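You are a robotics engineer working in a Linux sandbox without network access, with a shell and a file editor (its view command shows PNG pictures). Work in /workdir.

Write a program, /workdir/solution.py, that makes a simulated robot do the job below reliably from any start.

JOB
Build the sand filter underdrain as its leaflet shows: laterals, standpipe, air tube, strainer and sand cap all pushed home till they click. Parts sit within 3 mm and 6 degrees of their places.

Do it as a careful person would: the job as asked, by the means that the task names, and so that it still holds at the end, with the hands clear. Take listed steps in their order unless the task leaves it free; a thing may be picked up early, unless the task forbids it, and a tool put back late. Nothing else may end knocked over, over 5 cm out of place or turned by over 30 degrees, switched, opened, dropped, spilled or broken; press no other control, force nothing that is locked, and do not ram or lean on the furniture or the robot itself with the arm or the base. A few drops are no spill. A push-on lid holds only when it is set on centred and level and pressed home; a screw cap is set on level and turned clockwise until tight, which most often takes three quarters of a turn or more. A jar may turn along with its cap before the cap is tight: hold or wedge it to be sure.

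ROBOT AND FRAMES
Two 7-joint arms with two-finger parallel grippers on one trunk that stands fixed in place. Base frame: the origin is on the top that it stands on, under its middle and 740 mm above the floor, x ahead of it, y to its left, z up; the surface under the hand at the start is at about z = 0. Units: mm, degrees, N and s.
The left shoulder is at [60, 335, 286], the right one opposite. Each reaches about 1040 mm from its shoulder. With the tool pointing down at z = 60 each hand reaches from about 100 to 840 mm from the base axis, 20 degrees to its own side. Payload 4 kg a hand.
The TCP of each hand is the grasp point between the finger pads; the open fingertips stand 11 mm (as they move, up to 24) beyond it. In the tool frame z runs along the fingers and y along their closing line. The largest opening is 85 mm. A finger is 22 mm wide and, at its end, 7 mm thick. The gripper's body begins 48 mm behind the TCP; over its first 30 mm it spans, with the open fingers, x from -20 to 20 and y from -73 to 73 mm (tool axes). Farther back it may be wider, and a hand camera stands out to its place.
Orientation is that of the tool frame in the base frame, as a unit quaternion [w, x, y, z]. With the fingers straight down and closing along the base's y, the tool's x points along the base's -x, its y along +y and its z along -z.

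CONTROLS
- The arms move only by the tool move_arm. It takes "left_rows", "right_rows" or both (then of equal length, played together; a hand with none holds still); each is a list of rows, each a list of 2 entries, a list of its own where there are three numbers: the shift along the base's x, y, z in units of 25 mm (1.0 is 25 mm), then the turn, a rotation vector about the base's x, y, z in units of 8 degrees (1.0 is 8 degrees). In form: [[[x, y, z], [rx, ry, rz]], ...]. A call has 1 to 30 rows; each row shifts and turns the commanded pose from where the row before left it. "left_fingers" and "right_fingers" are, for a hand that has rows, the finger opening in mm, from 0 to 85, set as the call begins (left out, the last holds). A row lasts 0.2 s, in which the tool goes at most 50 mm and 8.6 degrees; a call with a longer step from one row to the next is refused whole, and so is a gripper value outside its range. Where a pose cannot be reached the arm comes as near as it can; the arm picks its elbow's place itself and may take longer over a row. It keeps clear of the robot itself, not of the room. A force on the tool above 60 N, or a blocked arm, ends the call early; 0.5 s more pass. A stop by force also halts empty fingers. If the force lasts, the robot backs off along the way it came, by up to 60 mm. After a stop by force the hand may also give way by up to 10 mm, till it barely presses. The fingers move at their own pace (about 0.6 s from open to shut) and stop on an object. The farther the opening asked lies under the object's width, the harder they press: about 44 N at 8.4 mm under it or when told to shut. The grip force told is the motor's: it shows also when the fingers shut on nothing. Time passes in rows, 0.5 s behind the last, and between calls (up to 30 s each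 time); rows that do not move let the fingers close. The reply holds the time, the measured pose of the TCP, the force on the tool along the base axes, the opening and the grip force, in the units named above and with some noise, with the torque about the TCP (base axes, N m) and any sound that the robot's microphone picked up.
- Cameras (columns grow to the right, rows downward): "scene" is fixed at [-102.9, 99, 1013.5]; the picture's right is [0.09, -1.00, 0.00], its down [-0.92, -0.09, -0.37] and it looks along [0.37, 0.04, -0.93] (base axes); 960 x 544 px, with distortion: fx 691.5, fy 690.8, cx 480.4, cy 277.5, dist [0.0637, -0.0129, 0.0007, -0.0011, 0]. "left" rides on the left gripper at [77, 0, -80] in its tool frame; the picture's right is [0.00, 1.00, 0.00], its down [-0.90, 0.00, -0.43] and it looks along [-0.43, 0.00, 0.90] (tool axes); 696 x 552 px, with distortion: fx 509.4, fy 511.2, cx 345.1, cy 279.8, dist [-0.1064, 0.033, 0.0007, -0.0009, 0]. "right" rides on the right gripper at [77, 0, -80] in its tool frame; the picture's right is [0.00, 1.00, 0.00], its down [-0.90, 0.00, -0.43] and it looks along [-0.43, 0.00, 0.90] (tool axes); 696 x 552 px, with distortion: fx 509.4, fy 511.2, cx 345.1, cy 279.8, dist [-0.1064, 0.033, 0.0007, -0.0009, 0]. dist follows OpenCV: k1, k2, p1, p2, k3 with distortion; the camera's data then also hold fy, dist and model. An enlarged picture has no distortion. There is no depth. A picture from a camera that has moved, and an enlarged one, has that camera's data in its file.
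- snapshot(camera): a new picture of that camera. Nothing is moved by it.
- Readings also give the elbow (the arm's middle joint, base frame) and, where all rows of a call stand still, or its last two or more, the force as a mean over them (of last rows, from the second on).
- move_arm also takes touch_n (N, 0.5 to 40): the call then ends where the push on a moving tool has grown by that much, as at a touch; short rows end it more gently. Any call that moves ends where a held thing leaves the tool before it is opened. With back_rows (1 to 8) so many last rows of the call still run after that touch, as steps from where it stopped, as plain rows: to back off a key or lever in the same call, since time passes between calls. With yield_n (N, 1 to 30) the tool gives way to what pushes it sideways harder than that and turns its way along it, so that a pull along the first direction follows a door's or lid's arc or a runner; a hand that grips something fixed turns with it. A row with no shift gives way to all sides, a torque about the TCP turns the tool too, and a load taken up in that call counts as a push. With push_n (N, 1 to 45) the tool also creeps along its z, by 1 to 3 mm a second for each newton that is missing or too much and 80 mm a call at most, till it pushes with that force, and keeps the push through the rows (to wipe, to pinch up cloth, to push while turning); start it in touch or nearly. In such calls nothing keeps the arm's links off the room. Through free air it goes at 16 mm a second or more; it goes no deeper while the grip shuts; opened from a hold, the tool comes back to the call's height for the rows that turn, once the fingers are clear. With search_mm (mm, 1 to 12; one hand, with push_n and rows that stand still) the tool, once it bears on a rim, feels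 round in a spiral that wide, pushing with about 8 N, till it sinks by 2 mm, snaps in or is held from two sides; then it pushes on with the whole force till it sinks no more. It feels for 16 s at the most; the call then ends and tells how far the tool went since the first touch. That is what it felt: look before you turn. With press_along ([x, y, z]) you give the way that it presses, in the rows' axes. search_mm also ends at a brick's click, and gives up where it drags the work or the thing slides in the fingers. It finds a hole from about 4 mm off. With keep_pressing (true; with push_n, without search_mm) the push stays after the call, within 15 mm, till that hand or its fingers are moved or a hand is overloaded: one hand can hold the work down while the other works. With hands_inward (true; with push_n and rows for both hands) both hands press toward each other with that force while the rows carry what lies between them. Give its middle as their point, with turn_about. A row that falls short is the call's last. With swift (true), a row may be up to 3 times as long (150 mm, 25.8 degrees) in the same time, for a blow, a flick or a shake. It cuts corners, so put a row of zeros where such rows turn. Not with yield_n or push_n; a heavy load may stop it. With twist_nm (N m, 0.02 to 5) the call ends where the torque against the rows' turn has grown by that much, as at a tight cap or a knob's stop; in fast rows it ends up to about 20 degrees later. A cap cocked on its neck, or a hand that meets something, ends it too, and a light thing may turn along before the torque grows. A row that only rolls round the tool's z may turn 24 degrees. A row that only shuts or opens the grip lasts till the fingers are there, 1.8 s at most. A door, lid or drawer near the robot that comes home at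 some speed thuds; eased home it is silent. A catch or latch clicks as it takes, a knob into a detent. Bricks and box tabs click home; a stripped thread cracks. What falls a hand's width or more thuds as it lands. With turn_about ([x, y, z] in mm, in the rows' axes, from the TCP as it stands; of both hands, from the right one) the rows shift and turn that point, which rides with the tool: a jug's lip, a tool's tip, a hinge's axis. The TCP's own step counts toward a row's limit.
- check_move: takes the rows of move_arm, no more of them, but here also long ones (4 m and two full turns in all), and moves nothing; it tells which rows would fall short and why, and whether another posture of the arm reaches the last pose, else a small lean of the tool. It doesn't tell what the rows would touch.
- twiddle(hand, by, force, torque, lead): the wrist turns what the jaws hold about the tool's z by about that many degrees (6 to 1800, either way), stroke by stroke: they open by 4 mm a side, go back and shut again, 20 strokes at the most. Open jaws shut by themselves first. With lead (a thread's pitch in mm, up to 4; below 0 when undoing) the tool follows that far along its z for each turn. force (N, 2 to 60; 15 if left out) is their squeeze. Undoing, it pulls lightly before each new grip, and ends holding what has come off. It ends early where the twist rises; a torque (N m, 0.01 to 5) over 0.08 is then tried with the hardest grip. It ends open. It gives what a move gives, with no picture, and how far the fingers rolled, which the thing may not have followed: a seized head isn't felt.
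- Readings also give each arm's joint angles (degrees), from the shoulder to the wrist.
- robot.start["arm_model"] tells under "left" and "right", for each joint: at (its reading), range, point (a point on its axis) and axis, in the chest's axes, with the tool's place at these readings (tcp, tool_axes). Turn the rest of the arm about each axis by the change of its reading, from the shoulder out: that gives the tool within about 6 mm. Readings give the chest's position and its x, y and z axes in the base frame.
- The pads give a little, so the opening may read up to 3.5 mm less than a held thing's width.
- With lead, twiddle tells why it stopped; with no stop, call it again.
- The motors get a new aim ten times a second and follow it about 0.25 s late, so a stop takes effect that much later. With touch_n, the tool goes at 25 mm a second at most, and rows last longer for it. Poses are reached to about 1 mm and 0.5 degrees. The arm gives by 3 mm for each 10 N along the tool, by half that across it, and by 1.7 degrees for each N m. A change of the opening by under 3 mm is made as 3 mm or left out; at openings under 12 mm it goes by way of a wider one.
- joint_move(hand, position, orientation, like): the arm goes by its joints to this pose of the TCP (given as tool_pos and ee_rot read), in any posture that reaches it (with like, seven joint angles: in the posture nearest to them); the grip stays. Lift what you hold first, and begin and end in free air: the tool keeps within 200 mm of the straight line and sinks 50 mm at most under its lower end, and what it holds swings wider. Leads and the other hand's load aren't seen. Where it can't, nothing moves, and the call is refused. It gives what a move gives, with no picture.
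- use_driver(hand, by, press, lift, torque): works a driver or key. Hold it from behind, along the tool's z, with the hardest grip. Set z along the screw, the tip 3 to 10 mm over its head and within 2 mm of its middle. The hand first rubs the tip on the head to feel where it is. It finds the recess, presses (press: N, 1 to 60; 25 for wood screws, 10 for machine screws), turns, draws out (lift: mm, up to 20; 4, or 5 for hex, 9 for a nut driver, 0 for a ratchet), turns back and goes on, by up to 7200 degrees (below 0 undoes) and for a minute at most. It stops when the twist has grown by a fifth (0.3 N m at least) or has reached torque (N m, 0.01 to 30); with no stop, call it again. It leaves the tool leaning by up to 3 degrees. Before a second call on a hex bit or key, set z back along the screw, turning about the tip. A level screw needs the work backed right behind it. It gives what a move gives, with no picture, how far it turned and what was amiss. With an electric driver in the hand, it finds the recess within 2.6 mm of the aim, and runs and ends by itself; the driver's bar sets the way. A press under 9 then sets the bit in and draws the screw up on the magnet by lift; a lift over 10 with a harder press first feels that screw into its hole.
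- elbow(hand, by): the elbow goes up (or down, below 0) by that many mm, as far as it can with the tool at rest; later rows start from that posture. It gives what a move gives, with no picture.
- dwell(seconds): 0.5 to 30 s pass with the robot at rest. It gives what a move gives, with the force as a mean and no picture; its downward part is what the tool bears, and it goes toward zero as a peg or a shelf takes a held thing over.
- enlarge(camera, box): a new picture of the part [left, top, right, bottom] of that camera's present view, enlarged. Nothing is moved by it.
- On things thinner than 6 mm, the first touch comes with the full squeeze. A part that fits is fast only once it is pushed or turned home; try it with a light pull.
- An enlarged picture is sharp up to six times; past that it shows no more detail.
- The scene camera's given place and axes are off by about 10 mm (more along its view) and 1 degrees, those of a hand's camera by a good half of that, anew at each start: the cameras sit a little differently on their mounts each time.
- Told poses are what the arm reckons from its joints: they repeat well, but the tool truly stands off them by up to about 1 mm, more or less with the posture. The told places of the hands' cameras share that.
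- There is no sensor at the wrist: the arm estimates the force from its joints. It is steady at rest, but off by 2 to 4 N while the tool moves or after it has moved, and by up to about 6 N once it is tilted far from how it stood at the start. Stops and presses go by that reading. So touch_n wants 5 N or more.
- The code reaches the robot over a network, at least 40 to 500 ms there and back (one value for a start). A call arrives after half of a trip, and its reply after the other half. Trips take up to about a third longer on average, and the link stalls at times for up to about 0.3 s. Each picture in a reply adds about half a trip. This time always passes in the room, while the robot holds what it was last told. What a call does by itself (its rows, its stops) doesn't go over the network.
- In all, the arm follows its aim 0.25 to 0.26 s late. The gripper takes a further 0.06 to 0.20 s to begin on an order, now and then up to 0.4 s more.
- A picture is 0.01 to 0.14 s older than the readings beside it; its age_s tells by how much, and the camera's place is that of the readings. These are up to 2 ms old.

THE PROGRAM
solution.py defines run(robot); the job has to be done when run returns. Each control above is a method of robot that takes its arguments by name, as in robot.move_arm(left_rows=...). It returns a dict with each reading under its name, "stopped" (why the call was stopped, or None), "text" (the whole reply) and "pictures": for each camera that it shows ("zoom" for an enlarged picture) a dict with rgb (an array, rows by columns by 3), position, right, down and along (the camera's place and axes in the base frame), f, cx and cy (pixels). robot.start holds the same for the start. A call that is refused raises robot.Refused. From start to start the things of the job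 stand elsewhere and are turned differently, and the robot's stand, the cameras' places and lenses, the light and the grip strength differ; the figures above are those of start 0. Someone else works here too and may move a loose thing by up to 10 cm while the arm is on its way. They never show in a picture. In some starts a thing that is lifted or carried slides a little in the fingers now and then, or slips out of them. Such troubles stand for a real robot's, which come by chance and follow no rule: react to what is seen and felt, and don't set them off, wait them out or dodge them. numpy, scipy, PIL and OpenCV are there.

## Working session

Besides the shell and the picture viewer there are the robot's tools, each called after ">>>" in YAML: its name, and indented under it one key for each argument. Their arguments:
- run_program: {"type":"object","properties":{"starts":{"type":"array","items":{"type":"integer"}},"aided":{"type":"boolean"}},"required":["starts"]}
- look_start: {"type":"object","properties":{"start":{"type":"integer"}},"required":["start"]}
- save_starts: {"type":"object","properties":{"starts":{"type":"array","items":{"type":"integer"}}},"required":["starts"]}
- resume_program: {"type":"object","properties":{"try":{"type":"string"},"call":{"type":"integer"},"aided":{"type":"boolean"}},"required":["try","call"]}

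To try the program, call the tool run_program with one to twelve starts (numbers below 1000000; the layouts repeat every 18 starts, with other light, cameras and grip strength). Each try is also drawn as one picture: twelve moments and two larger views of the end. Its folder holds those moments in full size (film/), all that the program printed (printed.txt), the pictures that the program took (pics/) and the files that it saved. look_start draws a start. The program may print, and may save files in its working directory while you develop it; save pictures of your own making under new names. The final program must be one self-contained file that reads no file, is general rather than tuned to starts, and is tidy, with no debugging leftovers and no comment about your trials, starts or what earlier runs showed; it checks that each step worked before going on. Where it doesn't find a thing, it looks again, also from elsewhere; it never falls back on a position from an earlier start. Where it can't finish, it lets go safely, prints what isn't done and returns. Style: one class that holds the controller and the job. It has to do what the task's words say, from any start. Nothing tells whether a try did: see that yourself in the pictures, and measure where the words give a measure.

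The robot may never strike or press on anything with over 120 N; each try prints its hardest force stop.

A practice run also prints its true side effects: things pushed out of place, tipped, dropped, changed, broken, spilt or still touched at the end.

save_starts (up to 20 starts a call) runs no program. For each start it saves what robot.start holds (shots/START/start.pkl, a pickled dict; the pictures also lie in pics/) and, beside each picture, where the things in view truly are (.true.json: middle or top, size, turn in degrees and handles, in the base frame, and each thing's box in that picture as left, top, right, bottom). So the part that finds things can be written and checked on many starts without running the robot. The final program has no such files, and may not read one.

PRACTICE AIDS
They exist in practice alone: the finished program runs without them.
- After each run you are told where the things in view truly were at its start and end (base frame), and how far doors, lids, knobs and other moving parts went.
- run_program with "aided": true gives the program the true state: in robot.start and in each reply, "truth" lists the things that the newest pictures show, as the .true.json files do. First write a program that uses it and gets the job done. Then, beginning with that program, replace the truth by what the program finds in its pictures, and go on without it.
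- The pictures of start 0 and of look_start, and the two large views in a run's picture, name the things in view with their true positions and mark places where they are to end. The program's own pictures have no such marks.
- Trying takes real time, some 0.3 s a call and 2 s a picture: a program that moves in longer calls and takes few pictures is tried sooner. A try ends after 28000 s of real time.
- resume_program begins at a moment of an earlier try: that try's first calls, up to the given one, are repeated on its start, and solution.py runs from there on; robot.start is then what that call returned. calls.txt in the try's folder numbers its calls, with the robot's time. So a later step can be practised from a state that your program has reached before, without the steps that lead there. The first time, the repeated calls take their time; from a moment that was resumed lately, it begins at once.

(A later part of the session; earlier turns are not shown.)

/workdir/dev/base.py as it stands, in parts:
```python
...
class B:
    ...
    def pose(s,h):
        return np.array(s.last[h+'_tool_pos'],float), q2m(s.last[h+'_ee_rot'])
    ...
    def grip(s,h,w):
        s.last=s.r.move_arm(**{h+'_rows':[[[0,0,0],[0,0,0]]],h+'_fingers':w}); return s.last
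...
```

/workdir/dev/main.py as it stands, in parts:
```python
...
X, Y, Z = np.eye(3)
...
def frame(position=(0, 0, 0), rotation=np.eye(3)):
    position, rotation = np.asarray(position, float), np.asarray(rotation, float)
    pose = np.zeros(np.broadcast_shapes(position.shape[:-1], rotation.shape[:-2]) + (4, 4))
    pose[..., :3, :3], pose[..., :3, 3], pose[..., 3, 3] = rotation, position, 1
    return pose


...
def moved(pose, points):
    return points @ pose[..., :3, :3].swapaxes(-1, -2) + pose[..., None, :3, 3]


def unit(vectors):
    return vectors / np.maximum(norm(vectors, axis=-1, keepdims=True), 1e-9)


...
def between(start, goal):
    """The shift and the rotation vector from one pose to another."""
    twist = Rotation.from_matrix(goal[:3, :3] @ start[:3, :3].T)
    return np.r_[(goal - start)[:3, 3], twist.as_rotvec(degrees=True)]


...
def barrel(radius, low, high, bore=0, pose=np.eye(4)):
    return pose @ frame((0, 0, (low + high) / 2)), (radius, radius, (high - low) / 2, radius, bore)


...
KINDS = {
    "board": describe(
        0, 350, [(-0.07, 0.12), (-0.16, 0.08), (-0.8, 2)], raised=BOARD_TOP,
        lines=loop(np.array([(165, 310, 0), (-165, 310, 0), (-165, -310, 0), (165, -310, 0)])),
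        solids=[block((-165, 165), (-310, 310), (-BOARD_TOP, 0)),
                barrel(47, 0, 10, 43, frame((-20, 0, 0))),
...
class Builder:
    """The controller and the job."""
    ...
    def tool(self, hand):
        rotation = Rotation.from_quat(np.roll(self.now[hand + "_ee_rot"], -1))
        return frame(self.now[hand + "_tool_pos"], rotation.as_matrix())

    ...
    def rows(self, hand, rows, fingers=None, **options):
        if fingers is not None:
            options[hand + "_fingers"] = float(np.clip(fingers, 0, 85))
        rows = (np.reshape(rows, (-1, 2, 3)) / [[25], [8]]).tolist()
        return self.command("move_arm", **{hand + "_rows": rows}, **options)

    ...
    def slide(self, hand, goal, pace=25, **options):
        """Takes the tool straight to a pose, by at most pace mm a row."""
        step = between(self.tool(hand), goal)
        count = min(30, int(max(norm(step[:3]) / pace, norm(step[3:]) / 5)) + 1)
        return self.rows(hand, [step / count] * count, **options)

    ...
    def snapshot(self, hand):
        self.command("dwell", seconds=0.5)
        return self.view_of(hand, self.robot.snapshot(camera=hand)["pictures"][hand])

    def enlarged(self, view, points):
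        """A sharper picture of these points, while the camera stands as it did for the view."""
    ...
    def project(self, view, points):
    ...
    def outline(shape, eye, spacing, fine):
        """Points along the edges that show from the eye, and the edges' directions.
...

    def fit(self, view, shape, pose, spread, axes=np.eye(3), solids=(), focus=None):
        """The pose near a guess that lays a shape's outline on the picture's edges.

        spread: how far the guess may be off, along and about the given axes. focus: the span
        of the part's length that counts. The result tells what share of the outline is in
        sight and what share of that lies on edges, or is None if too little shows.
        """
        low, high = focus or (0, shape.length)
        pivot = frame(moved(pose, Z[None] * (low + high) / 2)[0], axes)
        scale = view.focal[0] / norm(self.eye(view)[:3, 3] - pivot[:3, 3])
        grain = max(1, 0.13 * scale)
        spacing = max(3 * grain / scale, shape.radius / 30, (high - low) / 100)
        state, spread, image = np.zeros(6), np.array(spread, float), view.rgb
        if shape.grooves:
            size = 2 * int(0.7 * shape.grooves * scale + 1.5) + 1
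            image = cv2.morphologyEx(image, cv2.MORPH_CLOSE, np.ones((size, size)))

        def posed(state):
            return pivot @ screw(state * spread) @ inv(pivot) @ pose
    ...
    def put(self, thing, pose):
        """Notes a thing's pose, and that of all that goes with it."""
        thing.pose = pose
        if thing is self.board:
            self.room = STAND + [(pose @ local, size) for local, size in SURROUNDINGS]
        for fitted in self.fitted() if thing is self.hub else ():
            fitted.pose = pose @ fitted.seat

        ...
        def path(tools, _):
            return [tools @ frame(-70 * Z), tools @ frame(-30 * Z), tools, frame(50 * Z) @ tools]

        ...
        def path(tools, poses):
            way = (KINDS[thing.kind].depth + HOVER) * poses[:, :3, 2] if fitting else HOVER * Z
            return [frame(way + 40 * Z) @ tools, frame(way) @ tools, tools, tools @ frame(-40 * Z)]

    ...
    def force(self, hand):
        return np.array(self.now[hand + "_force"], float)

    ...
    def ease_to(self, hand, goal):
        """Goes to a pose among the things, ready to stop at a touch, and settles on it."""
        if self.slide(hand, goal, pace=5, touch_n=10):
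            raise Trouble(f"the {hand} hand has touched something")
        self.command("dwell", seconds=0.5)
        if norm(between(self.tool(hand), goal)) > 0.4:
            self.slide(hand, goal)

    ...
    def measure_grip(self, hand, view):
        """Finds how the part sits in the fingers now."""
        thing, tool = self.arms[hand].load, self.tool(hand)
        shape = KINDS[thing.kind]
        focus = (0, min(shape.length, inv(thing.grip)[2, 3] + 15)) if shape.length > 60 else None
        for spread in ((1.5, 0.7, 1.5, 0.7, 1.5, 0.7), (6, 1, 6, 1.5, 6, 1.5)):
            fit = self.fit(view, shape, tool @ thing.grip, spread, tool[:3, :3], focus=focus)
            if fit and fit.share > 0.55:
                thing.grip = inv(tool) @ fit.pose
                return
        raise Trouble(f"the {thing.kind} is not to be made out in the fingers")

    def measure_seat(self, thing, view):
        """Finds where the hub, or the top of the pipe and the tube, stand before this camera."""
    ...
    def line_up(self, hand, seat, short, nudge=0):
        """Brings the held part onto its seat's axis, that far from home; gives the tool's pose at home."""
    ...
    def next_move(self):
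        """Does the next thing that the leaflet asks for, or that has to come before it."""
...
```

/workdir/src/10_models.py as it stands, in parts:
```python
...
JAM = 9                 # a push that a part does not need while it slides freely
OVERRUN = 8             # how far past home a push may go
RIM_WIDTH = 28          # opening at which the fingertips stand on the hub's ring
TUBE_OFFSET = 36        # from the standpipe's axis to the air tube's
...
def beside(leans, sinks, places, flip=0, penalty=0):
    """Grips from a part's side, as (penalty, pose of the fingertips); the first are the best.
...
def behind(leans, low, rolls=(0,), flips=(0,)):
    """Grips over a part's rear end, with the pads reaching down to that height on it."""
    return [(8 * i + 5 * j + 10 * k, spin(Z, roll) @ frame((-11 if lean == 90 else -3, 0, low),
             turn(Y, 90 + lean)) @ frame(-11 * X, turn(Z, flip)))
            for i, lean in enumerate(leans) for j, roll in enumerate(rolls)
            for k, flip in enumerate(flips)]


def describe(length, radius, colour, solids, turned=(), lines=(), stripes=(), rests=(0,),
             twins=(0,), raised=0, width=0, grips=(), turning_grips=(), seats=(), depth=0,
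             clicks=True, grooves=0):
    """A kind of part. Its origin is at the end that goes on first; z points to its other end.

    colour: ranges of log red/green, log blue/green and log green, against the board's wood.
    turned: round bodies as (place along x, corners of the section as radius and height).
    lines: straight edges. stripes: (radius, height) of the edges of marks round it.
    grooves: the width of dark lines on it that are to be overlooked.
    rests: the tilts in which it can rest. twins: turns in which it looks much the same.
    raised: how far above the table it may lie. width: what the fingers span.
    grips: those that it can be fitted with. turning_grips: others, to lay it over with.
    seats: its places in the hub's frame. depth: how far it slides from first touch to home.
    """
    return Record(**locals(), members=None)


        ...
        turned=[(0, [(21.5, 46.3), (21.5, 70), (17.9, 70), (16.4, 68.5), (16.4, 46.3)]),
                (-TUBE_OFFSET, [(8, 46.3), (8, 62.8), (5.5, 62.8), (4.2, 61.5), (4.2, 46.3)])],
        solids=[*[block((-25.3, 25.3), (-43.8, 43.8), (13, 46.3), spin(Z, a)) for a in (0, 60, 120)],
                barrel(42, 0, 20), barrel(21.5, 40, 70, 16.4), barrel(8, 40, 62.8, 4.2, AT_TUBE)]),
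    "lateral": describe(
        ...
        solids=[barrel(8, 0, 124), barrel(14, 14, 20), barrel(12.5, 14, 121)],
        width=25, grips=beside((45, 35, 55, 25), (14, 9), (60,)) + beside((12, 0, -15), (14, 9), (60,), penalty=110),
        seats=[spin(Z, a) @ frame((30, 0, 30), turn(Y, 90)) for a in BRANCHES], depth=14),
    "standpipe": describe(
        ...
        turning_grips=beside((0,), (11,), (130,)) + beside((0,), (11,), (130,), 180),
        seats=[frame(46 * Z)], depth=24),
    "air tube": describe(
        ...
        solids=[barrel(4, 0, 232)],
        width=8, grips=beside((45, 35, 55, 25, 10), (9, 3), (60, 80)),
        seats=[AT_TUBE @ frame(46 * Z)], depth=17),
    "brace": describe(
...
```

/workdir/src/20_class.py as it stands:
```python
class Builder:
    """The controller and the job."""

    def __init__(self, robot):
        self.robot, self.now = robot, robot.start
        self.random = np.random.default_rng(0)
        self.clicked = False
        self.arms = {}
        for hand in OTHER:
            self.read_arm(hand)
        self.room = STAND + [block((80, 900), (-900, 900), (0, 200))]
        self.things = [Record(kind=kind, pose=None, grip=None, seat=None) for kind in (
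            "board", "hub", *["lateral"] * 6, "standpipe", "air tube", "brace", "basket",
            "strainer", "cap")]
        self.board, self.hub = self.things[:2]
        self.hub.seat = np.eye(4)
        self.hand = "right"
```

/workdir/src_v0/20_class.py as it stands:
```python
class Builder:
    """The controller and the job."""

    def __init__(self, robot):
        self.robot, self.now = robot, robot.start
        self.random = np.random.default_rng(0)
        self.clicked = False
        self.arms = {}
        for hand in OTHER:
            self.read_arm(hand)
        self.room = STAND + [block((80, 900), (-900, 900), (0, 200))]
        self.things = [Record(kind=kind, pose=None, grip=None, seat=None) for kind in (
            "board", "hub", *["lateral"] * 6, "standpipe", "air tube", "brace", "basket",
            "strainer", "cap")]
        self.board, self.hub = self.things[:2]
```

```bash
cd /workdir; cut -c1-520 runs/018_start3/log.txt | grep -v '^  ' ; grep -E '^ +[0-9]+ +[0-9.]+ ' runs/018_start3/log.txt | cut -c1-420
```

```text
 105  180.3   track 0.93 0.81 0.97 0.83 0.86 0.87 0.96 hub [319.7  59.8   9. ] lost []
 105  180.3 fit_part air tube
 105  180.3 grasp air tube right cost 70 lean 45 q[  45   59    0   68   30   88 -146]
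 112  192.2   settle air tube 0.92 0.59 [ 488.3 -232.5   26.2] [0. 1. 0.] err [-0.6 -0.5 -0.4] tilt 89.8/90
 118  202.2   lifted w 7.6
 125  220.4   grip [0.98] d [ 2.6 -0.7  0.3  0.1  0.7 -0.1] err [-2.5  0.6 -1.4] tilt 0.5/177
 125  220.4   seat [0.79] d [-0.7  0.7 -0.6  0.1  0.  -0.4] err [-0.9  0.5 -0.6] tilt 0.1/0
 130  226.9   grip [0.93] d [ 2.5 -0.7  0.9 -0.1  0.4  0.1] err [-3.3  0.2 -1.4] tilt 0.3/178
 130  226.9   seat [0.77] d [ 0.  -0.3  0.1  0.  -0.1 -0. ] err [-0.9  0.1 -0.5] tilt 0.1/0
 133  230.7 NUDGE (0, 0)
 134  232.2   drive 21.6/-0(0.6,0) clicked True str 53 q [87 44 -1 93 42 74 40]
 135  237.9   STOP move_arm stopped in row 4 (right hand): it sank and bears again, or is held from two sides; the commanded pose is now the measured one
 135  237.9   HEARD snap
 135  237.9 SPIRAL 5.7 [-0.5 -1.1 -1.5 -0.9 -1.7 -0.4] [ 1.9 -0.4  0. ]  {}
 138  241.0   grip [0.62] d [ 0.2 -1.  -0.2  0.2 -0.1 -0.2] err [-2.5  0.8  0.3] tilt 2.1/180
 138  241.0   seat [0.24, 0.25] d [0. 0. 0. 0. 0. 0.] err [  0.1   0.1 -23.5] tilt 0.1/0
 141  244.8 NUDGE (1, 0)
 142  246.3   drive 21.8/-0(0.0,0) clicked True str 54 q [87 43 -1 93 42 73 39]
 143  256.8   STOP move_arm stopped in row 4 (right hand): it sank and bears again, or is held from two sides; the commanded pose is now the measured one
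 143  256.8 SPIRAL 10.5 [-0.3 -1.4  0.7 -0.8 -1.1 -0.1] [-0.1 -1.4 -3.3]  {}
 146  259.8   grip [0.64] d [ 3.3 -0.8  1.8 -0.1  0.8  0.1] err [-1.  -0.3 -3.3] tilt 0.8/180
 146  259.8   seat [0.24, 0.26] d [0. 0. 0. 0. 0. 0.] err [ -1.9   0.1 -22.5] tilt 0.1/0
 149  263.6 NUDGE (-1, 0)
 150  265.2   drive 22.2/0(0.5,0) clicked True str 52 q [87 44 -2 92 42 75 39]
 151  284.1 SPIRAL 18.9 [ 2.   2.2 -2.  -0.7 -0.4 -1.8] [-5.1 -7.3  6. ]  {}
 154  287.1   grip [0.63] d [ 0.8 -0.7  0.1  0.1 -0.  -0.1] err [-1.4 -1.  -0.7] tilt 1.4/179
 154  287.1   seat [0.22, 0.23] d [0. 0. 0. 0. 0. 0.] err [ -3.9  -1.9 -21.5] tilt 0.1/1
 157  290.9 NUDGE (2, 0)
 158  292.5   drive 22.1/-0(0.1,0) clicked True str 53 q [85 44 -3 92 42 75 38]
 159  311.0 SPIRAL 18.5 [-1.7  2.3 -0.1 -0.8 -1.  -1.7] [ 0.8 -5.1  5.5] time_s: 311.0 | left_tool_pos: [379.8, 639.9, 399.9] | left_ee_rot: [0.0, 0.967, 0.256, 0.001] | left_force: [-0.9, -0.8, 1.2] | left_mean force: [-0.94, -0.96, 1.22] | left_wrist_torque: [-0.13, -0.1, -0.02] | left_width: 85.2 | left_finger_force: 0.0 | left_joint angles: [-44.5, 18.2, -0.3, 67.5, 0.1, 94.2, 14.5] | left_elbow: [149.9, 425.9, 686.0] | right_tool_pos: [269.9, 69.4, 123.9] | right_ee_rot: [0.374, 0.26,  {}
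 162  314.0   grip [0.64] d [ 3.1 -0.9  1.4 -0.1  0.8  0.1] err [ 0.1 -1.5 -3.4] tilt 0.5/180
 162  314.0   seat [0.22, 0.24] d [0. 0. 0. 0. 0. 0.] err [  1.1  -2.9 -18.5] tilt 0.1/0
 165  318.0 NUDGE (-2, 0)
 166  319.6   drive 21.9/-0(0.4,0) clicked True str 52 q [85 45 -4 90 42 78 38]
 167  338.5 SPIRAL 18.9 [ 4.3 -0.3 -1.9 -0.7 -0.8  0.6] [-7.3 -3.3  4.8]  {}
 170  341.5   grip [0.64] d [ 0.5 -1.3 -1.5  0.3 -0.  -0.3] err [-4.9  2.6  0.3] tilt 2.1/178
 170  341.5   seat [0.22, 0.2] d [0. 0. 0. 0. 0. 0.] err [ -5.9  -1.9 -21.5] tilt 0.1/3
 176  349.2 NUDGE (0, 1)
 177  350.8   drive 22.3/-0(0.4,0) clicked True str 53 q [84 44 -5 91 42 76 38]
 178  361.4   STOP move_arm stopped in row 4 (right hand): it sank and bears again, or is held from two sides; the commanded pose is now the measured one
 178  361.4 SPIRAL 10.6 [-0.  -1.3  0.9 -1.6 -1.9 -0.5] [ 0.9 -0.6 -3.2]  {}
 181  364.5   grip [0.65] d [ 0.6 -0.9 -0.4 -0.   0.   0. ] err [-2.6 -0.  -0. ] tilt 2.4/180
 181  364.5   seat [0.22, 0.27] d [0. 0. 0. 0. 0. 0.] err [ -1.9   0.1 -21.5] tilt 0.1/0
 187  371.4 NUDGE (0, -2)
 188  372.9   drive 21.7/-0(0.8,0) clicked True str 52 q [84 44 -5 91 42 77 38]
 189  380.6   STOP move_arm stopped in row 4 (right hand): it sank and bears again, or is held from two sides; the commanded pose is now the measured one
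 189  380.6 SPIRAL 7.7 [ 1.2  2.3 -0.  -1.  -2.  -0.9] [ 1.5 -1.9 -2.6]  {}
 192  383.6   grip [0.65] d [ 0.2 -0.6 -0.3 -0.  -0.1  0. ] err [-2.6  0.2  0.1] tilt 2.1/180
 192  383.6   seat [0.23, 0.26] d [0. 0. 0. 0. 0. 0.] err [  0.1  -0.9 -22.5] tilt 0.1/0
 195  387.4 NUDGE (4, 0)
 196  389.0   drive 21.5/0(0.4,0) clicked True str 52 q [83 45 -6 90 42 77 37]
 197  407.5 SPIRAL 18.5 [-1.1  5.2  1.  -1.  -0.6 -2.4] [-4.5 -6.3  6.5]  {}
 200  410.5   grip [0.61] d [ 1.4 -0.9  0.5  0.   0.4 -0. ] err [-0.6 -2.  -1.4] tilt 0.5/180
 200  410.5   seat [0.22, 0.22] d [0. 0. 0. 0. 0. 0.] err [ -4.9  -2.9 -19.5] tilt 0.1/0
 203  414.4 NUDGE (-4, 0)
 204  416.0   drive 21.7/0(0.8,0) clicked True str 51 q [83 46 -6 87 41 80 37]
 205  424.9   STOP move_arm stopped in row 4 (right hand): it sank and bears again, or is held from two sides; the commanded pose is now the measured one
 205  424.9 SPIRAL 8.9 [ 3.3 -1.1 -1.3 -0.8 -1.9  0.3] [ 1.5 -1.  -1.2]  {}
 206  426.7 Traceback (most recent call last):
SystemError: enough

 206  426.7 END cpu 6 undone ['air tube', 'brace', 'basket', 'strainer', 'cap']
  99  169.3 ==== next_move
  99  169.3 look_over right
 105  180.3   track 0.93 0.81 0.97 0.83 0.86 0.87 0.96 hub [319.7  59.8   9. ] lost []
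 105  180.3 fit_part air tube
 105  180.3 grasp air tube right cost 70 lean 45 q[  45   59    0   68   30   88 -146]
 112  192.2   settle air tube 0.92 0.59 [ 488.3 -232.5   26.2] [0. 1. 0.] err [-0.6 -0.5 -0.4] tilt 89.8/90
 118  202.2   lifted w 7.6
 125  220.4   grip [0.98] d [ 2.6 -0.7  0.3  0.1  0.7 -0.1] err [-2.5  0.6 -1.4] tilt 0.5/177
 125  220.4   seat [0.79] d [-0.7  0.7 -0.6  0.1  0.  -0.4] err [-0.9  0.5 -0.6] tilt 0.1/0
 130  226.9   grip [0.93] d [ 2.5 -0.7  0.9 -0.1  0.4  0.1] err [-3.3  0.2 -1.4] tilt 0.3/178
 130  226.9   seat [0.77] d [ 0.  -0.3  0.1  0.  -0.1 -0. ] err [-0.9  0.1 -0.5] tilt 0.1/0
 133  230.7 NUDGE (0, 0)
 134  232.2   drive 21.6/-0(0.6,0) clicked True str 53 q [87 44 -1 93 42 74 40]
 135  237.9   STOP move_arm stopped in row 4 (right hand): it sank and bears again, or is held from two sides; the commanded pose is now the measured one
 135  237.9   HEARD snap
 135  237.9 SPIRAL 5.7 [-0.5 -1.1 -1.5 -0.9 -1.7 -0.4] [ 1.9 -0.4  0. ]  {}
 138  241.0   grip [0.62] d [ 0.2 -1.  -0.2  0.2 -0.1 -0.2] err [-2.5  0.8  0.3] tilt 2.1/180
 138  241.0   seat [0.24, 0.25] d [0. 0. 0. 0. 0. 0.] err [  0.1   0.1 -23.5] tilt 0.1/0
 141  244.8 NUDGE (1, 0)
 142  246.3   drive 21.8/-0(0.0,0) clicked True str 54 q [87 43 -1 93 42 73 39]
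 143  256.8   STOP move_arm stopped in row 4 (right hand): it sank and bears again, or is held from two sides; the commanded pose is now the measured one
 143  256.8 SPIRAL 10.5 [-0.3 -1.4  0.7 -0.8 -1.1 -0.1] [-0.1 -1.4 -3.3]  {}
 146  259.8   grip [0.64] d [ 3.3 -0.8  1.8 -0.1  0.8  0.1] err [-1.  -0.3 -3.3] tilt 0.8/180
 146  259.8   seat [0.24, 0.26] d [0. 0. 0. 0. 0. 0.] err [ -1.9   0.1 -22.5] tilt 0.1/0
 149  263.6 NUDGE (-1, 0)
 150  265.2   drive 22.2/0(0.5,0) clicked True str 52 q [87 44 -2 92 42 75 39]
 151  284.1 SPIRAL 18.9 [ 2.   2.2 -2.  -0.7 -0.4 -1.8] [-5.1 -7.3  6. ]  {}
 154  287.1   grip [0.63] d [ 0.8 -0.7  0.1  0.1 -0.  -0.1] err [-1.4 -1.  -0.7] tilt 1.4/179
 154  287.1   seat [0.22, 0.23] d [0. 0. 0. 0. 0. 0.] err [ -3.9  -1.9 -21.5] tilt 0.1/1
 157  290.9 NUDGE (2, 0)
 158  292.5   drive 22.1/-0(0.1,0) clicked True str 53 q [85 44 -3 92 42 75 38]
 159  311.0 SPIRAL 18.5 [-1.7  2.3 -0.1 -0.8 -1.  -1.7] [ 0.8 -5.1  5.5] time_s: 311.0 | left_tool_pos: [379.8, 639.9, 399.9] | left_ee_rot: [0.0, 0.967, 0.256, 0.001] | left_force: [-0.9, -0.8, 1.2] | left_mean force: [-0.94, -0.96, 1.22] | left_wrist_torque: [-0.13, -0.1, -0.02] | left_width: 85.2 | left_finger_force: 0.0 | left_joint angles: [-44.5, 18.2, -0.3, 67.5, 0.1, 94.2, 14.5] | left_elbow: [149.9, 425.9, 6
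 162  314.0   grip [0.64] d [ 3.1 -0.9  1.4 -0.1  0.8  0.1] err [ 0.1 -1.5 -3.4] tilt 0.5/180
 162  314.0   seat [0.22, 0.24] d [0. 0. 0. 0. 0. 0.] err [  1.1  -2.9 -18.5] tilt 0.1/0
 165  318.0 NUDGE (-2, 0)
 166  319.6   drive 21.9/-0(0.4,0) clicked True str 52 q [85 45 -4 90 42 78 38]
 167  338.5 SPIRAL 18.9 [ 4.3 -0.3 -1.9 -0.7 -0.8  0.6] [-7.3 -3.3  4.8]  {}
 170  341.5   grip [0.64] d [ 0.5 -1.3 -1.5  0.3 -0.  -0.3] err [-4.9  2.6  0.3] tilt 2.1/178
 170  341.5   seat [0.22, 0.2] d [0. 0. 0. 0. 0. 0.] err [ -5.9  -1.9 -21.5] tilt 0.1/3
 176  349.2 NUDGE (0, 1)
 177  350.8   drive 22.3/-0(0.4,0) clicked True str 53 q [84 44 -5 91 42 76 38]
 178  361.4   STOP move_arm stopped in row 4 (right hand): it sank and bears again, or is held from two sides; the commanded pose is now the measured one
 178  361.4 SPIRAL 10.6 [-0.  -1.3  0.9 -1.6 -1.9 -0.5] [ 0.9 -0.6 -3.2]  {}
 181  364.5   grip [0.65] d [ 0.6 -0.9 -0.4 -0.   0.   0. ] err [-2.6 -0.  -0. ] tilt 2.4/180
 181  364.5   seat [0.22, 0.27] d [0. 0. 0. 0. 0. 0.] err [ -1.9   0.1 -21.5] tilt 0.1/0
 187  371.4 NUDGE (0, -2)
 188  372.9   drive 21.7/-0(0.8,0) clicked True str 52 q [84 44 -5 91 42 77 38]
 189  380.6   STOP move_arm stopped in row 4 (right hand): it sank and bears again, or is held from two sides; the commanded pose is now the measured one
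 189  380.6 SPIRAL 7.7 [ 1.2  2.3 -0.  -1.  -2.  -0.9] [ 1.5 -1.9 -2.6]  {}
 192  383.6   grip [0.65] d [ 0.2 -0.6 -0.3 -0.  -0.1  0. ] err [-2.6  0.2  0.1] tilt 2.1/180
 192  383.6   seat [0.23, 0.26] d [0. 0. 0. 0. 0. 0.] err [  0.1  -0.9 -22.5] tilt 0.1/0
 195  387.4 NUDGE (4, 0)
 196  389.0   drive 21.5/0(0.4,0) clicked True str 52 q [83 45 -6 90 42 77 37]
 197  407.5 SPIRAL 18.5 [-1.1  5.2  1.  -1.  -0.6 -2.4] [-4.5 -6.3  6.5]  {}
 200  410.5   grip [0.61] d [ 1.4 -0.9  0.5  0.   0.4 -0. ] err [-0.6 -2.  -1.4] tilt 0.5/180
 200  410.5   seat [0.22, 0.22] d [0. 0. 0. 0. 0. 0.] err [ -4.9  -2.9 -19.5] tilt 0.1/0
 203  414.4 NUDGE (-4, 0)
 204  416.0   drive 21.7/0(0.8,0) clicked True str 51 q [83 46 -6 87 41 80 37]
 205  424.9   STOP move_arm stopped in row 4 (right hand): it sank and bears again, or is held from two sides; the commanded pose is now the measured one
 205  424.9 SPIRAL 8.9 [ 3.3 -1.1 -1.3 -0.8 -1.9  0.3] [ 1.5 -1.  -1.2]  {}
 206  426.7 Traceback (most recent call last):
 206  426.7 END cpu 6 undone ['air tube', 'brace', 'basket', 'strainer', 'cap']
```

```bash
cd /workdir/dev; cat > t8.py <<'E'
import pickle,sys,glob,numpy as np,cv2
import main as M
np.set_printoptions(precision=2,suppress=True,linewidth=200)
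def load(f):
    d=pickle.load(open(f,'rb')); b=M.Builder.__new__(M.Builder); b.things=d['things']; b.arms=d['arms']; b.now=d['now']; b.random=np.random.default_rng(0); b.board,b.hub=b.things[:2]
    v=d['view']; v.rgb=v.rgb.astype(np.float32); return b,v,d
if __name__=='__main__':
  for f in ['../runs/018_start3/dbg/0138.pkl','../runs/018_start3/dbg/0181.pkl']:
    b,v,d=load(f)
    fit=b.fit(v,M.KINDS['hub'],M.frame(23*M.Z)@b.hub.pose,(3,3,3,1,1,2)); fit=b.fit(v,M.KINDS['hub'],fit.pose,(3,3,3,1,1,2)); print(fit.share,fit.pose[:3,3])
    tube=fit.pose@M.KINDS['air tube'].seats[0]
    eye=b.eye(v)[:3,3]
    for z in (22,30,40,50):
        c=M.moved(tube,np.array([[0,0,z]]))[0]; side=M.unit(np.cross(tube[:3,2],c-eye)); s=np.arange(-7,7.01,0.05)
        prof=0
        for dz in (-2,-1,0,1,2):
            px=b.project(v,c+dz*tube[:3,2]+s[:,None]*side).astype(np.float32); prof=prof+cv2.remap(v.rgb,px[None],None,cv2.INTER_CUBIC)[0]/5
        g=np.linalg.norm(np.gradient(cv2.GaussianBlur(prof[:,None],None,3)[:,0],axis=0),axis=1)
        l=s[np.argmax(g*(s<-2.5)*(s>-5.5))]; r=s[np.argmax(g*(s>2.5)*(s<5.5))]
        print(z,'dist',round(np.linalg.norm(c-eye)),l.round(2),r.round(2),'w',(r-l).round(2),prof[::20].mean(1).round().astype(int))
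E
python3 t8.py
```

```text
0.6393531064234133 [317.73  60.17  32.07]
22 dist 139 -3.6 4.15 w 7.75 [118 106 107 104  68  62  60  57  59  60  63  59  27  26  26]
30 dist 137 -3.8 4.15 w 7.95 [166 167 167 172  69  61  57  56  57  61  65  69  35  35  33]
40 dist 135 -3.75 4.25 w 8.0 [171 171 171 172  68  58  55  54  54  56  58  77  52  48  47]
50 dist 134 -4.75 3.6 w 8.35 [58 58 57 30 27 24 30 34 33 28 25 28 30 47 59]
0.6473308724402749 [319.67  60.79  29.55]
22 dist 139 -3.7 4.15 w 7.85 [134 130 126 117  67  62  60  60  63  66  65  64  28  28  28]
30 dist 137 -3.75 4.2 w 7.95 [168 169 170 164  68  62  59  58  60  63  67  73  36  38  35]
40 dist 135 -3.75 4.3 w 8.05 [129 152 174 176  68  58  54  54  56  58  59  81  57  53  51]
50 dist 133 -4.75 3.5 w 8.25 [59 61 62 31 27 23 30 35 33 28 25 28 30 45 62]
```

```bash
cd /workdir; python3 - <<'E'
p='src/10_models.py'; s=open(p).read()
s=s.replace("(9, 3), (60, 80))","(9, 3), (100,))")
open(p,'w').write(s)
p='src/40_sight.py'; s=open(p).read()
s=s.replace("spread, axes=np.eye(3), solids=(), focus=None):","spread, pivot=None, solids=(), focus=None):")
s=s.replace("""        spread: how far the guess may be off, along and about the given axes. focus: the span
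""","""        spread: how far the guess may be off, along and about the pivot's axes. focus: the span
""")
s=s.replace("""        pivot = frame(moved(pose, Z[None] * (low + high) / 2)[0], axes)
        scale = view.focal[0] / norm(self.eye(view)[:3, 3] - pivot[:3, 3])
""","""        middle = moved(pose, Z[None] * (low + high) / 2)[0]
        pivot = frame(middle) if pivot is None else pivot
        scale = view.focal[0] / norm(self.eye(view)[:3, 3] - middle)
""")
open(p,'w').write(s)
p='src/60_job.py'; s=open(p).read()
s=s.replace("""        for spread in ((1.5, 0.7, 1.5, 0.7, 1.5, 0.7), (6, 1, 6, 1.5, 6, 1.5)):
            fit = self.fit(view, shape, tool @ thing.grip, spread, tool[:3, :3], focus=focus)
""","""        pads = tool @ frame(moved(thing.grip, Z[None] * inv(thing.grip)[2, 3])[0])
        for spread in ((0.4, 0.7, 0.4, 0.5, 3, 0.5), (6, 1, 6, 1.5, 6, 1.5)):
            fit = self.fit(view, shape, tool @ thing.grip, spread, pads, focus=focus)
""")
open(p,'w').write(s)
E
bash dev/build.sh
cat > solution.py <<'E'
import sys,os,pickle
sys.path.insert(0,'/workdir/dev')
import main as M, harness, numpy as np
def run(robot):
    def setup(b):
        b.put(b.hub,b.hub.pose)
        def insert(hand,seat,hold,engaged):
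            th=b.arms[hand].load; prior=th.grip.copy(); b.clicked=False
            def look():
                th.grip=prior.copy(); v=b.snapshot(hand); b.measure_grip(hand,v); b.measure_seat(th,v)
                z=b.enlarged(v,M.moved(b.tool(hand)@th.grip,M.CORNERS*14)); pickle.dump(z,open(f'dbg/zoom{b.P.n}.pk','wb'))
                return b.line_up(hand,seat,21,0)
            look(); home=look()
            u=M.unit(np.cross(b.tool(hand)[:3,1],M.Z)); w=np.cross(M.Z,u); b.log('u',u,'tool z',b.tool(hand)[:3,2])
            for n in [(0,0),(.8,0),(-.8,0),(1.6,0),(-1.6,0),(0,.8),(0,-.8),(0,1.6),(0,-1.6),(2.4,0),(-2.4,0),(3.2,0),(-3.2,0),(0,2.4),(0,-2.4)]:
                h=M.frame(n[0]*u+n[1]*w)@home
                b.slide(hand,M.frame(21*M.Z)@h); b.ease_to(hand,M.frame(21*M.Z)@h); f0=b.force(hand); tr=[]
                for i in range(7):
                    b.rows(hand,[[0,0,-1,0,0,0]]*2); d=M.between(home,b.tool(hand)); F=b.force(hand)-f0
                    if d[2]<18: tr.append(f'{d[2]:.1f}/{F[2]:.0f}({d[:3]@u:.1f},{d[:3]@w:.1f})')
                    if F[2]>11 or d[2]<11.5: break
                b.log('TRY',n,' '.join(tr))
                b.slide(hand,M.frame((21-d[2])*M.Z)@b.tool(hand),pace=5)
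            look()
        b.insert=lambda *a:(insert(*a),sys.exit())
    def body(b):
        try: b.next_move()
        except SystemExit: pass
    harness.go(robot,M,resume='/workdir/runs/017_start3/dbg/state_0098.pkl',setup=setup,body=body)
E
```

```text
1429 dev/main.py
```

>>> resume_program:
  try: "017_start3"
  call: 98
  aided: true

```text
start 3: the program ran to its end; ended at 404 s after 193 calls; force stops 0; side effects: ud tube is still touched; picture: runs/019_start3/film.png
truly, at the start (base frame, mm): tube brace middle [414.0, -52.0, 15.0], turned -17.0 degrees; diffuser basket middle [257.0, -147.0, 34.0], turned 69.0 degrees; slotted lateral middle [212.0, 302.0, 27.0], turned 0.0 degrees; slotted lateral middle [264.0, 302.0, 27.0], turned 0.0 degrees; slotted lateral middle [316.0, 302.0, 27.0], turned 0.0 degrees; slotted lateral middle [368.0, 302.0, 27.0], turned 0.0 degrees; slotted lateral middle [420.0, 302.0, 27.0], turned 0.0 degrees; slotted lateral middle [472.0, 302.0, 27.0], turned 0.0 degrees; grey standpipe middle [320.0, -222.0, 31.0], turned -90.0 degrees; air tube middle [489.0, -116.0, 27.0], turned 180.0 degrees; air strainer middle [184.0, 95.0, 17.0], turned -140.0 degrees; sand cap middle [232.0, -64.0, 18.0], turned 40.0 degrees; underdrain hub middle [320.0, 60.0, 44.0], turned -90.0 degrees; vacuum head leaflet middle [619.0, 390.0, 133.0], turned -90.0 degrees; underdrain board middle [340.0, 60.0, 14.0], turned -90.0 degrees; underdrain leaflet middle [619.0, -40.0, 133.0], turned -90.0 degrees
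truly, at the end (base frame, mm): tube brace middle [415.0, -52.0, 15.0], turned -17.0 degrees; diffuser basket middle [257.0, -147.0, 34.0], turned 69.0 degrees; slotted lateral middle [212.0, 302.0, 27.0], turned 0.0 degrees; slotted lateral middle [264.0, 302.0, 27.0], turned 0.0 degrees; slotted lateral middle [316.0, 302.0, 27.0], turned 0.0 degrees; slotted lateral middle [368.0, 302.0, 27.0], turned 0.0 degrees; slotted lateral middle [420.0, 302.0, 27.0], turned 0.0 degrees; slotted lateral middle [472.0, 302.0, 27.0], turned 0.0 degrees; grey standpipe middle [320.0, 59.0, 175.0], turned 37.0 degrees; air tube middle [283.0, 60.0, 192.0], turned -14.0 degrees; air strainer middle [185.0, 93.0, 17.0], turned -51.0 degrees; sand cap middle [232.0, -64.0, 18.0], turned 40.0 degrees; underdrain hub middle [320.0, 59.0, 44.0], turned -89.0 degrees; underdrain board middle [340.0, 60.0, 14.0], turned -90.0 degrees; underdrain leaflet middle [619.0, -40.0, 133.0], turned -90.0 degrees; orange swim shorts middle [360.0, 573.0, 9.0], its own corners (two of the hem, then the upper outer ends) [[422.0, 391.0, 4.0], [436.0, 411.0, 13.0], [514.0, 525.0, 2.0], [514.0, 514.0, 14.0]], the middle of its top edge [518.0, 704.0, 17.0], 33% lying open
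END t 404.1 undone ['air tube', 'brace', 'basket', 'strainer', 'cap']
```

```bash
cd /workdir; cut -c1-200 runs/019_start3/log.txt | tail -n +6
```

```text
 112  191.6   settle air tube 0.92 0.77 [ 488.1 -232.4   26.5] [0. 1. 0.] err [-0.9 -0.4 -0.4] tilt 89.9/90
 118  201.4   lifted w 7.6
 125  219.3   grip [0.96] d [ 0.9 -0.5 -0.8 -0.   0.6  0. ] err [ 0.2 -0.8 -0.1] tilt 0.5/180
 125  219.3   seat [0.81] d [ 0.1  0.2 -1.2  0.   0.1 -0.5] err [-0.2 -0.  -1.2] tilt 0.1/0
 131  226.4   grip [0.92] d [ 0.9 -0.8 -0.9  0.1  0.7 -0.1] err [-0.4 -0.6 -0.3] tilt 0.5/179
 131  226.4   seat [0.78] d [-0.6  0.1  0.7  0.1  0.   0.1] err [-0.8  0.1 -0.5] tilt 0.1/0
 135  230.6 u [ 0.9 -0.5  0. ] tool z [ 0.6 -0.3 -0.7]
 143  239.7 TRY (0, 0) 16.3/1(0.6,-0.4) 14.3/1(0.1,-0.1) 12.2/1(0.1,-0.1) 10.0/1(0.1,-0.0)
 153  252.0 TRY (0.8, 0) 17.2/-0(1.2,-0.5) 15.3/0(0.8,-0.4) 12.8/-0(1.2,-0.3) 11.3/1(1.7,-0.2)
 162  262.0 TRY (-0.8, 0) 16.4/2(-1.1,0.0) 16.2/6(-1.3,0.2) 16.2/10(-1.4,0.3) 16.1/14(-1.5,0.2)
 172  272.9 TRY (1.6, 0) 16.9/0(1.2,0.0) 16.0/0(1.6,-0.5) 13.4/-0(1.5,-0.3) 11.1/0(1.3,-0.3)
 182  283.9 TRY (-1.6, 0) 16.8/1(-2.0,0.1) 16.3/4(-2.0,0.1) 16.3/8(-2.2,0.1) 16.1/12(-2.2,0.2)
 192  294.8 TRY (0, 0.8) 16.8/1(-0.2,0.9) 16.2/4(-0.2,1.4) 16.2/8(-0.5,1.5) 16.1/12(-0.7,1.6)
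 202  305.8 TRY (0, -0.8) 17.9/-0(-0.1,-0.7) 16.2/2(-0.5,-0.4) 16.2/7(-0.5,-0.6) 16.1/11(-0.7,-0.4) 16.1/12(-0.7,-0.4)
 212  316.7 TRY (0, 1.6) 17.2/1(0.6,1.8) 16.2/4(0.5,1.9) 16.2/9(0.2,2.0) 16.1/13(0.0,2.1)
 222  327.4 TRY (0, -1.6) 16.5/-0(-0.3,-1.5) 15.0/1(0.1,-1.6) 12.5/1(0.2,-2.1) 10.3/0(-0.1,-2.1)
 233  340.8 TRY (2.4, 0) 17.7/0(2.4,-0.7) 16.1/3(2.5,-0.6) 15.7/6(2.0,-0.6) 15.6/10(1.9,-0.6) 10.2/-0(1.7,0.3)
 243  352.8 TRY (-2.4, 0) 16.5/0(-2.3,-0.2) 16.1/3(-2.5,-0.1) 16.1/8(-2.7,-0.1) 16.0/13(-2.7,-0.3)
 253  363.6 TRY (3.2, 0) 17.2/2(3.3,-0.2) 15.7/2(2.9,-0.1) 15.4/5(2.6,-0.1) 10.8/2(2.8,0.3)
 264  375.8 TRY (-3.2, 0) 16.7/-0(-3.5,-0.3) 16.2/2(-3.8,-0.1) 16.4/6(-3.9,0.6) 16.4/10(-4.0,0.4) 16.3/14(-4.2,0.5)
 274  386.6 TRY (0, 2.4) 16.9/2(-0.1,2.5) 16.4/4(0.0,2.7) 16.3/8(-0.3,2.9) 16.3/12(-0.5,2.8)
 284  397.4 TRY (0, -2.4) 16.4/1(0.7,-2.1) 15.5/3(0.8,-1.7) 12.5/1(0.9,-2.7) 10.6/2(1.1,-2.0)
 287  400.0   grip [0.89] d [ 1.4 -0.6 -1.4 -0.   1.1  0. ] err [ 0.1 -0.4 -0.2] tilt 0.8/179
 287  400.0   seat [0.79] d [-0.6 -0.5 -0.   0.   0.   0.6] err [-1.4  0.6 -0.5] tilt 0.2/0
 291  404.1 END cpu 3 undone ['air tube', 'brace', 'basket', 'strainer', 'cap']
```

```bash
cd /workdir/dev; ls ../runs/019_start3/dbg | grep -E 'pk'; cat > t9.py <<'E'
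from t8 import *
ims=[]
for a,z in (('0131','132'),('0287','288')):
    b,v,d=load(f'../runs/019_start3/dbg/{a}.pkl'); zv=pickle.load(open(f'../runs/019_start3/dbg/zoom{z}.pk','rb'))
    th=b.arms['right'].load; b.measure_grip('right',v); b.measure_seat(th,v)
    img=np.ascontiguousarray(zv.rgb[:,:,::-1].astype(np.uint8)); img=np.clip(img*1.5,0,255).astype(np.uint8)
    for shape,pose in ((M.KINDS['hub'],b.hub.pose),(M.KINDS['air tube'],d['tool']@th.grip)):
        p,_=b.outline(shape,(M.inv(pose)@b.eye(zv))[:3,3],0.7,0.1)
        for q in b.project(zv,M.moved(pose,p)): cv2.circle(img,tuple(np.rint(q*16).astype(int)),16,(0,255,0),-1,cv2.LINE_AA,4)
    ims.append(img)
cv2.imwrite('/tmp/z.png',np.hstack(ims))
E
python3 t9.py
```

```text
0125.pkl
0131.pkl
0287.pkl
state_0099.pkl
zoom126.pk
zoom132.pk
zoom288.pk
```

View /tmp/z.png

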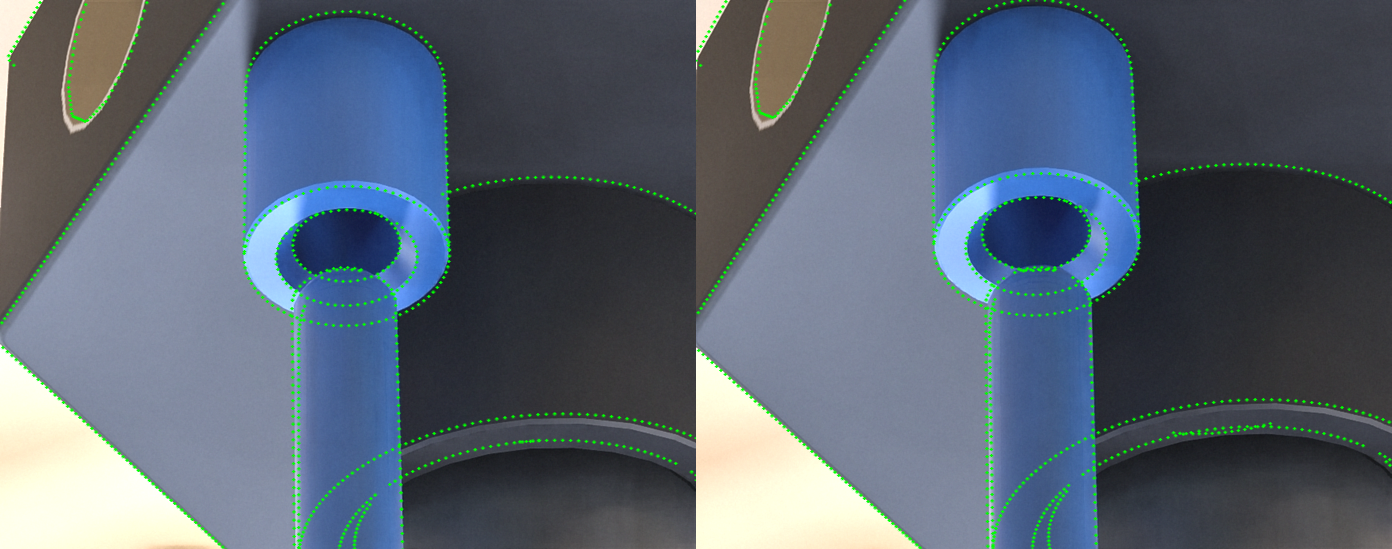

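```bash
cd /workdir; python3 - <<'E'
p='src/10_models.py'; s=open(p).read()
s=s.replace("(9, 3), (100,))","(9, 3), (90,))")
s=s.replace("(8, 62.8), (5.5, 62.8), (4.2, 61.5)","(8, 62.2), (5.5, 62.2), (4.2, 60.9)").replace("barrel(8, 40, 62.8,","barrel(8, 40, 62.2,").replace("frame(46 * Z)], depth=17)","frame(46 * Z)], depth=16)")
s=s.replace("OVERRUN = 8             # how far past home a push may go\n","OVERRUN = 5             # how far past home a push may go\nCATCH_ZONE = 6          # this near home, what resists is the catch\nNUDGES = [(0, 0), (1.8, 0), (-1.8, 0), (0, 0), (3.6, 0), (-3.6, 0), (0, 1.8), (0, -1.8)]\n")
s=s.replace("clicks=True, grooves=0):","clicks=True, grooves=0, pushes=None, push_width=0):")
s=s.replace("""    seats: its places in the hub's frame.""","""    pushes: how the fingertips, open by push_width, can press on its rear end.
    seats: its places in the hub's frame.""")
s=s.replace("""    return Record(**locals(), members=None)""","""    pushes = pushes or behind((90,), length)
    return Record(**locals(), members=None)""")
s=s.replace("""        width=25, grips=beside((45, 35, 55, 25), (14, 9), (60,)) + beside((12, 0, -15), (14, 9), (60,), penalty=110),
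""","""        width=25, grips=(beside((45, 35, 55, 25), (14, 9), (60,))
                         + beside((12, 0, -15), (14, 9), (60,), penalty=110)),
        pushes=beside((45, 55, 35), (0,), (124,)) + beside((45, 35), (0,), (124,), 180, 20),
""")
s=s.replace("        seats=[frame(46 * Z)], depth=24)","        push_width=22, seats=[frame(46 * Z)], depth=24)")
open(p,'w').write(s)
p='src/20_class.py'; s=open(p).read()
s=s.replace("Record(kind=kind, pose=None, grip=None, seat=None) for kind in (","Record(kind=kind, pose=None, grip=None, seat=None, pushes=0) for kind in (")
open(p,'w').write(s)
E
grep -n "grips(\|reaches(\|takings(\|givings(\|weakness(" src/*.py | cut -c1-150; cat dev/world.py dev/p2.py dev/fake.py
```

```text
src/50_plan.py:14:    def grips(kind, fitting):
src/50_plan.py:20:    def reaches(self, hand, thing, poses, grips, path):
src/50_plan.py:35:    def takings(self, hand, thing, poses, grips):
src/50_plan.py:39:        return self.reaches(hand, thing, poses, grips, path)
src/50_plan.py:41:    def givings(self, hand, thing, poses, grips, fitting):
src/50_plan.py:46:        ways = self.reaches(hand, thing, poses, grips, path)
src/50_plan.py:48:            ways.cost += self.weakness(thing, ways)
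src/50_plan.py:51:    def weakness(self, thing, ways):
src/50_plan.py:60:        grip_penalties, grips = self.grips(thing.kind, fitting)
src/50_plan.py:61:        take = self.takings(hand, thing, starts, grips)
src/50_plan.py:63:        give = self.givings(hand, thing, goals, grips[used], fitting)
src/60_job.py:158:            penalties, grips = self.grips(thing.kind, True)
src/60_job.py:159:            options = [self.takings(hand, thing, starts[starts[:, :3, 2] @ thing.pose[:3, 2] > 0], grips) for hand in OTHER]
src/60_job.py:161:                ways.cost += penalties[ways.grip] + 2 * self.weakness(thing, ways)
src/60_job.py:172:            way = self.choose([self.givings(hand, thing, goals, way.grip[None], True)], backed)
src/60_job.py:195:        ways = self.givings(hand, thing, goals, inv(thing.grip)[None], False)
from fake import *
import time
NAMES={'tube brace':'brace','diffuser basket':'basket','air strainer':'strainer','sand cap':'cap'}
FOUND=pickle.load(open('/workdir/dev/found.pkl','rb'))
def world(n):
    r=Fake(n); b=Builder(r); tr=truth(n)
    H=np.array([*[t for t in tr if 'hub' in t['name']][0]['centre'][:2],9.])
    b.put(b.board,frame(H+(20,0,0))); b.put(b.hub,frame(H))
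    for i in range(6): b.things[2+i].pose=frame(H+(-108+52*i,180,18),turn(X,-90))
    b.things[8].pose=frame(H+(-120,-282,22),turn(Y,90)); b.things[9].pose=frame(H+(169,-292,18),turn(X,-90))
    for th in b.things[10:]:
        t=[t for t in tr if NAMES.get(t['name'])==th.kind]
        t=t[0] if t else dict(centre=H+((-120,-150,6) if th.kind=='brace' else (0,-200,25)),yaw=30,tilt=0)
        L=KINDS[th.kind].length
        th.pose=frame(t['centre'],turn(Z,t['yaw']+(-90 if t['tilt']==90 else 180))@turn(Y,t['tilt'] if t['tilt']==90 else 0))@frame((11.5*(th.kind=='brace'),0,-L/2))
        if 0<t['tilt']<90: th.pose[2,3]=9
    for h in OTHER: r.setq(h,b.rest_posture(h))
    b.now=r.reply()
    return r,b
from world import *
import sys
def dry(n):
    r,b=world(n); log=[]
    def grasp(thing,way):
        b.hand=way.hand; b.rest(OTHER[way.hand]); b.set_fingers(way.hand,KINDS[thing.kind].width+14); b.travel(way.hand,way.posture)
        b.slide(way.hand,way.pose@way.grip); b.set_fingers(way.hand,KINDS[thing.kind].width)
        b.arms[way.hand].load,thing.grip,thing.pose=thing,inv(way.grip),None
        log.append(f"{thing.kind[:5]}:{way.hand[0]}{np.degrees(np.arcsin(-way.grip[2,2])):.0f}/{way.cost:.0f}")
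    def insert(hand,seat,hold,engaged):
        th=b.arms[hand].load
        if hold: b.hold_hub(OTHER[hand],hold)
        b.line_up(hand,seat,KINDS[th.kind].depth+8); b.line_up(hand,seat,0)
        st=b.strength(hand,b.joints(hand)[None],(b.hub.pose@seat)[None,:3,2])[0]
        log[-1]+=(f">{np.degrees(np.arctan2(seat[1,3],seat[0,3]))%360:.0f}" if th.kind=='lateral' else '')+f"({min(st,99):.0f})"+('' if hold or th.kind!='lateral' else 'WEAK')
        return bool(hold) or th.kind!='lateral'
    pd=b.put_down
    def put_down(hand,g,p):
        th=b.arms[hand].load; pd(hand,g,p); log[-1]+=f">P{(th.pose-b.hub.pose)[:2,3].round().astype(int)}"
    b.grasp,b.insert,b.put_down=grasp,insert,put_down
    b.measure_grip=lambda *a:None; b.snapshot=lambda h:None
    b.look_over=lambda h:(b.rest(OTHER[h]),b.aim_camera(h,np.array(VIEWPOINTS[0][0]),560,(0,20,-20),SLANTS))
    t0=time.time()
    for _ in range(25):
        if all(t.seat is not None for t in b.things[1:]): break
        try: b.next_move()
        except Trouble as e: log.append('TROUBLE '+str(e)); break
    print(n,f'sim {r.t:.0f} cpu {time.time()-t0:.0f}',' '.join(log),flush=True)
for n in map(int,sys.argv[1:]): dry(n)
"""kinematic stand-in for the robot, for planner tests"""
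import pickle, json, glob, numpy as np, copy
import main as M
from main import *
np.set_printoptions(precision=1, suppress=True, linewidth=170)
def truth(s):
    d={}
    for f in sorted(glob.glob(f'/workdir/shots/{s}/pics/*.true.json')):
        for t in json.load(open(f))['things']:
            d.setdefault((t['name'],tuple(t['centre'])),t)
    return list(d.values())
class Fake:
    class Refused(Exception): pass
    def __init__(s,n):
        s.start=pickle.load(open(f'/workdir/shots/{n}/start.pkl','rb')); s.state={k:v for k,v in s.start.items() if k!='pictures'}
        s.k=Builder(s); s.t=0; s.calls=0
    def setq(s,h,q):
        T=s.k.forward(h,np.array([q],float))[0][0]
        s.state[h+'_joint angles']=list(q); s.state[h+'_tool_pos']=T[:3,3].tolist(); s.state[h+'_ee_rot']=np.roll(Rotation.from_matrix(T[:3,:3]).as_quat(),1).tolist()
    def reply(s):
        s.calls+=1; s.state['stopped']=None; s.state['time_s']=s.t; s.k.now=dict(s.state); return dict(s.state)
    def joint_move(s,hand,position,orientation,like):
        s.t+=0.9+np.abs(np.array(like)-s.state[hand+'_joint angles']).max()/20; s.setq(hand,like); return s.reply()
    def dwell(s,seconds): s.t+=seconds; return s.reply()
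    def move_arm(s,**kw):
        for h in OTHER:
            if h+'_fingers' in kw: s.state[h+'_width']=kw[h+'_fingers']
            q=np.array(s.state[h+'_joint angles'],float); T=s.k.forward(h,q[None])[0][0]
            for sh,r in kw.get(h+'_rows',[]):
                T=frame(T[:3,3]+25*np.array(sh),Rotation.from_rotvec(8*np.array(r),degrees=True).as_matrix()@T[:3,:3]); q=s.k.follow(h,q[None],T[None])[0][0]; s.t+=0.2
            s.setq(h,q)
        s.t+=0.7; return s.reply()
```

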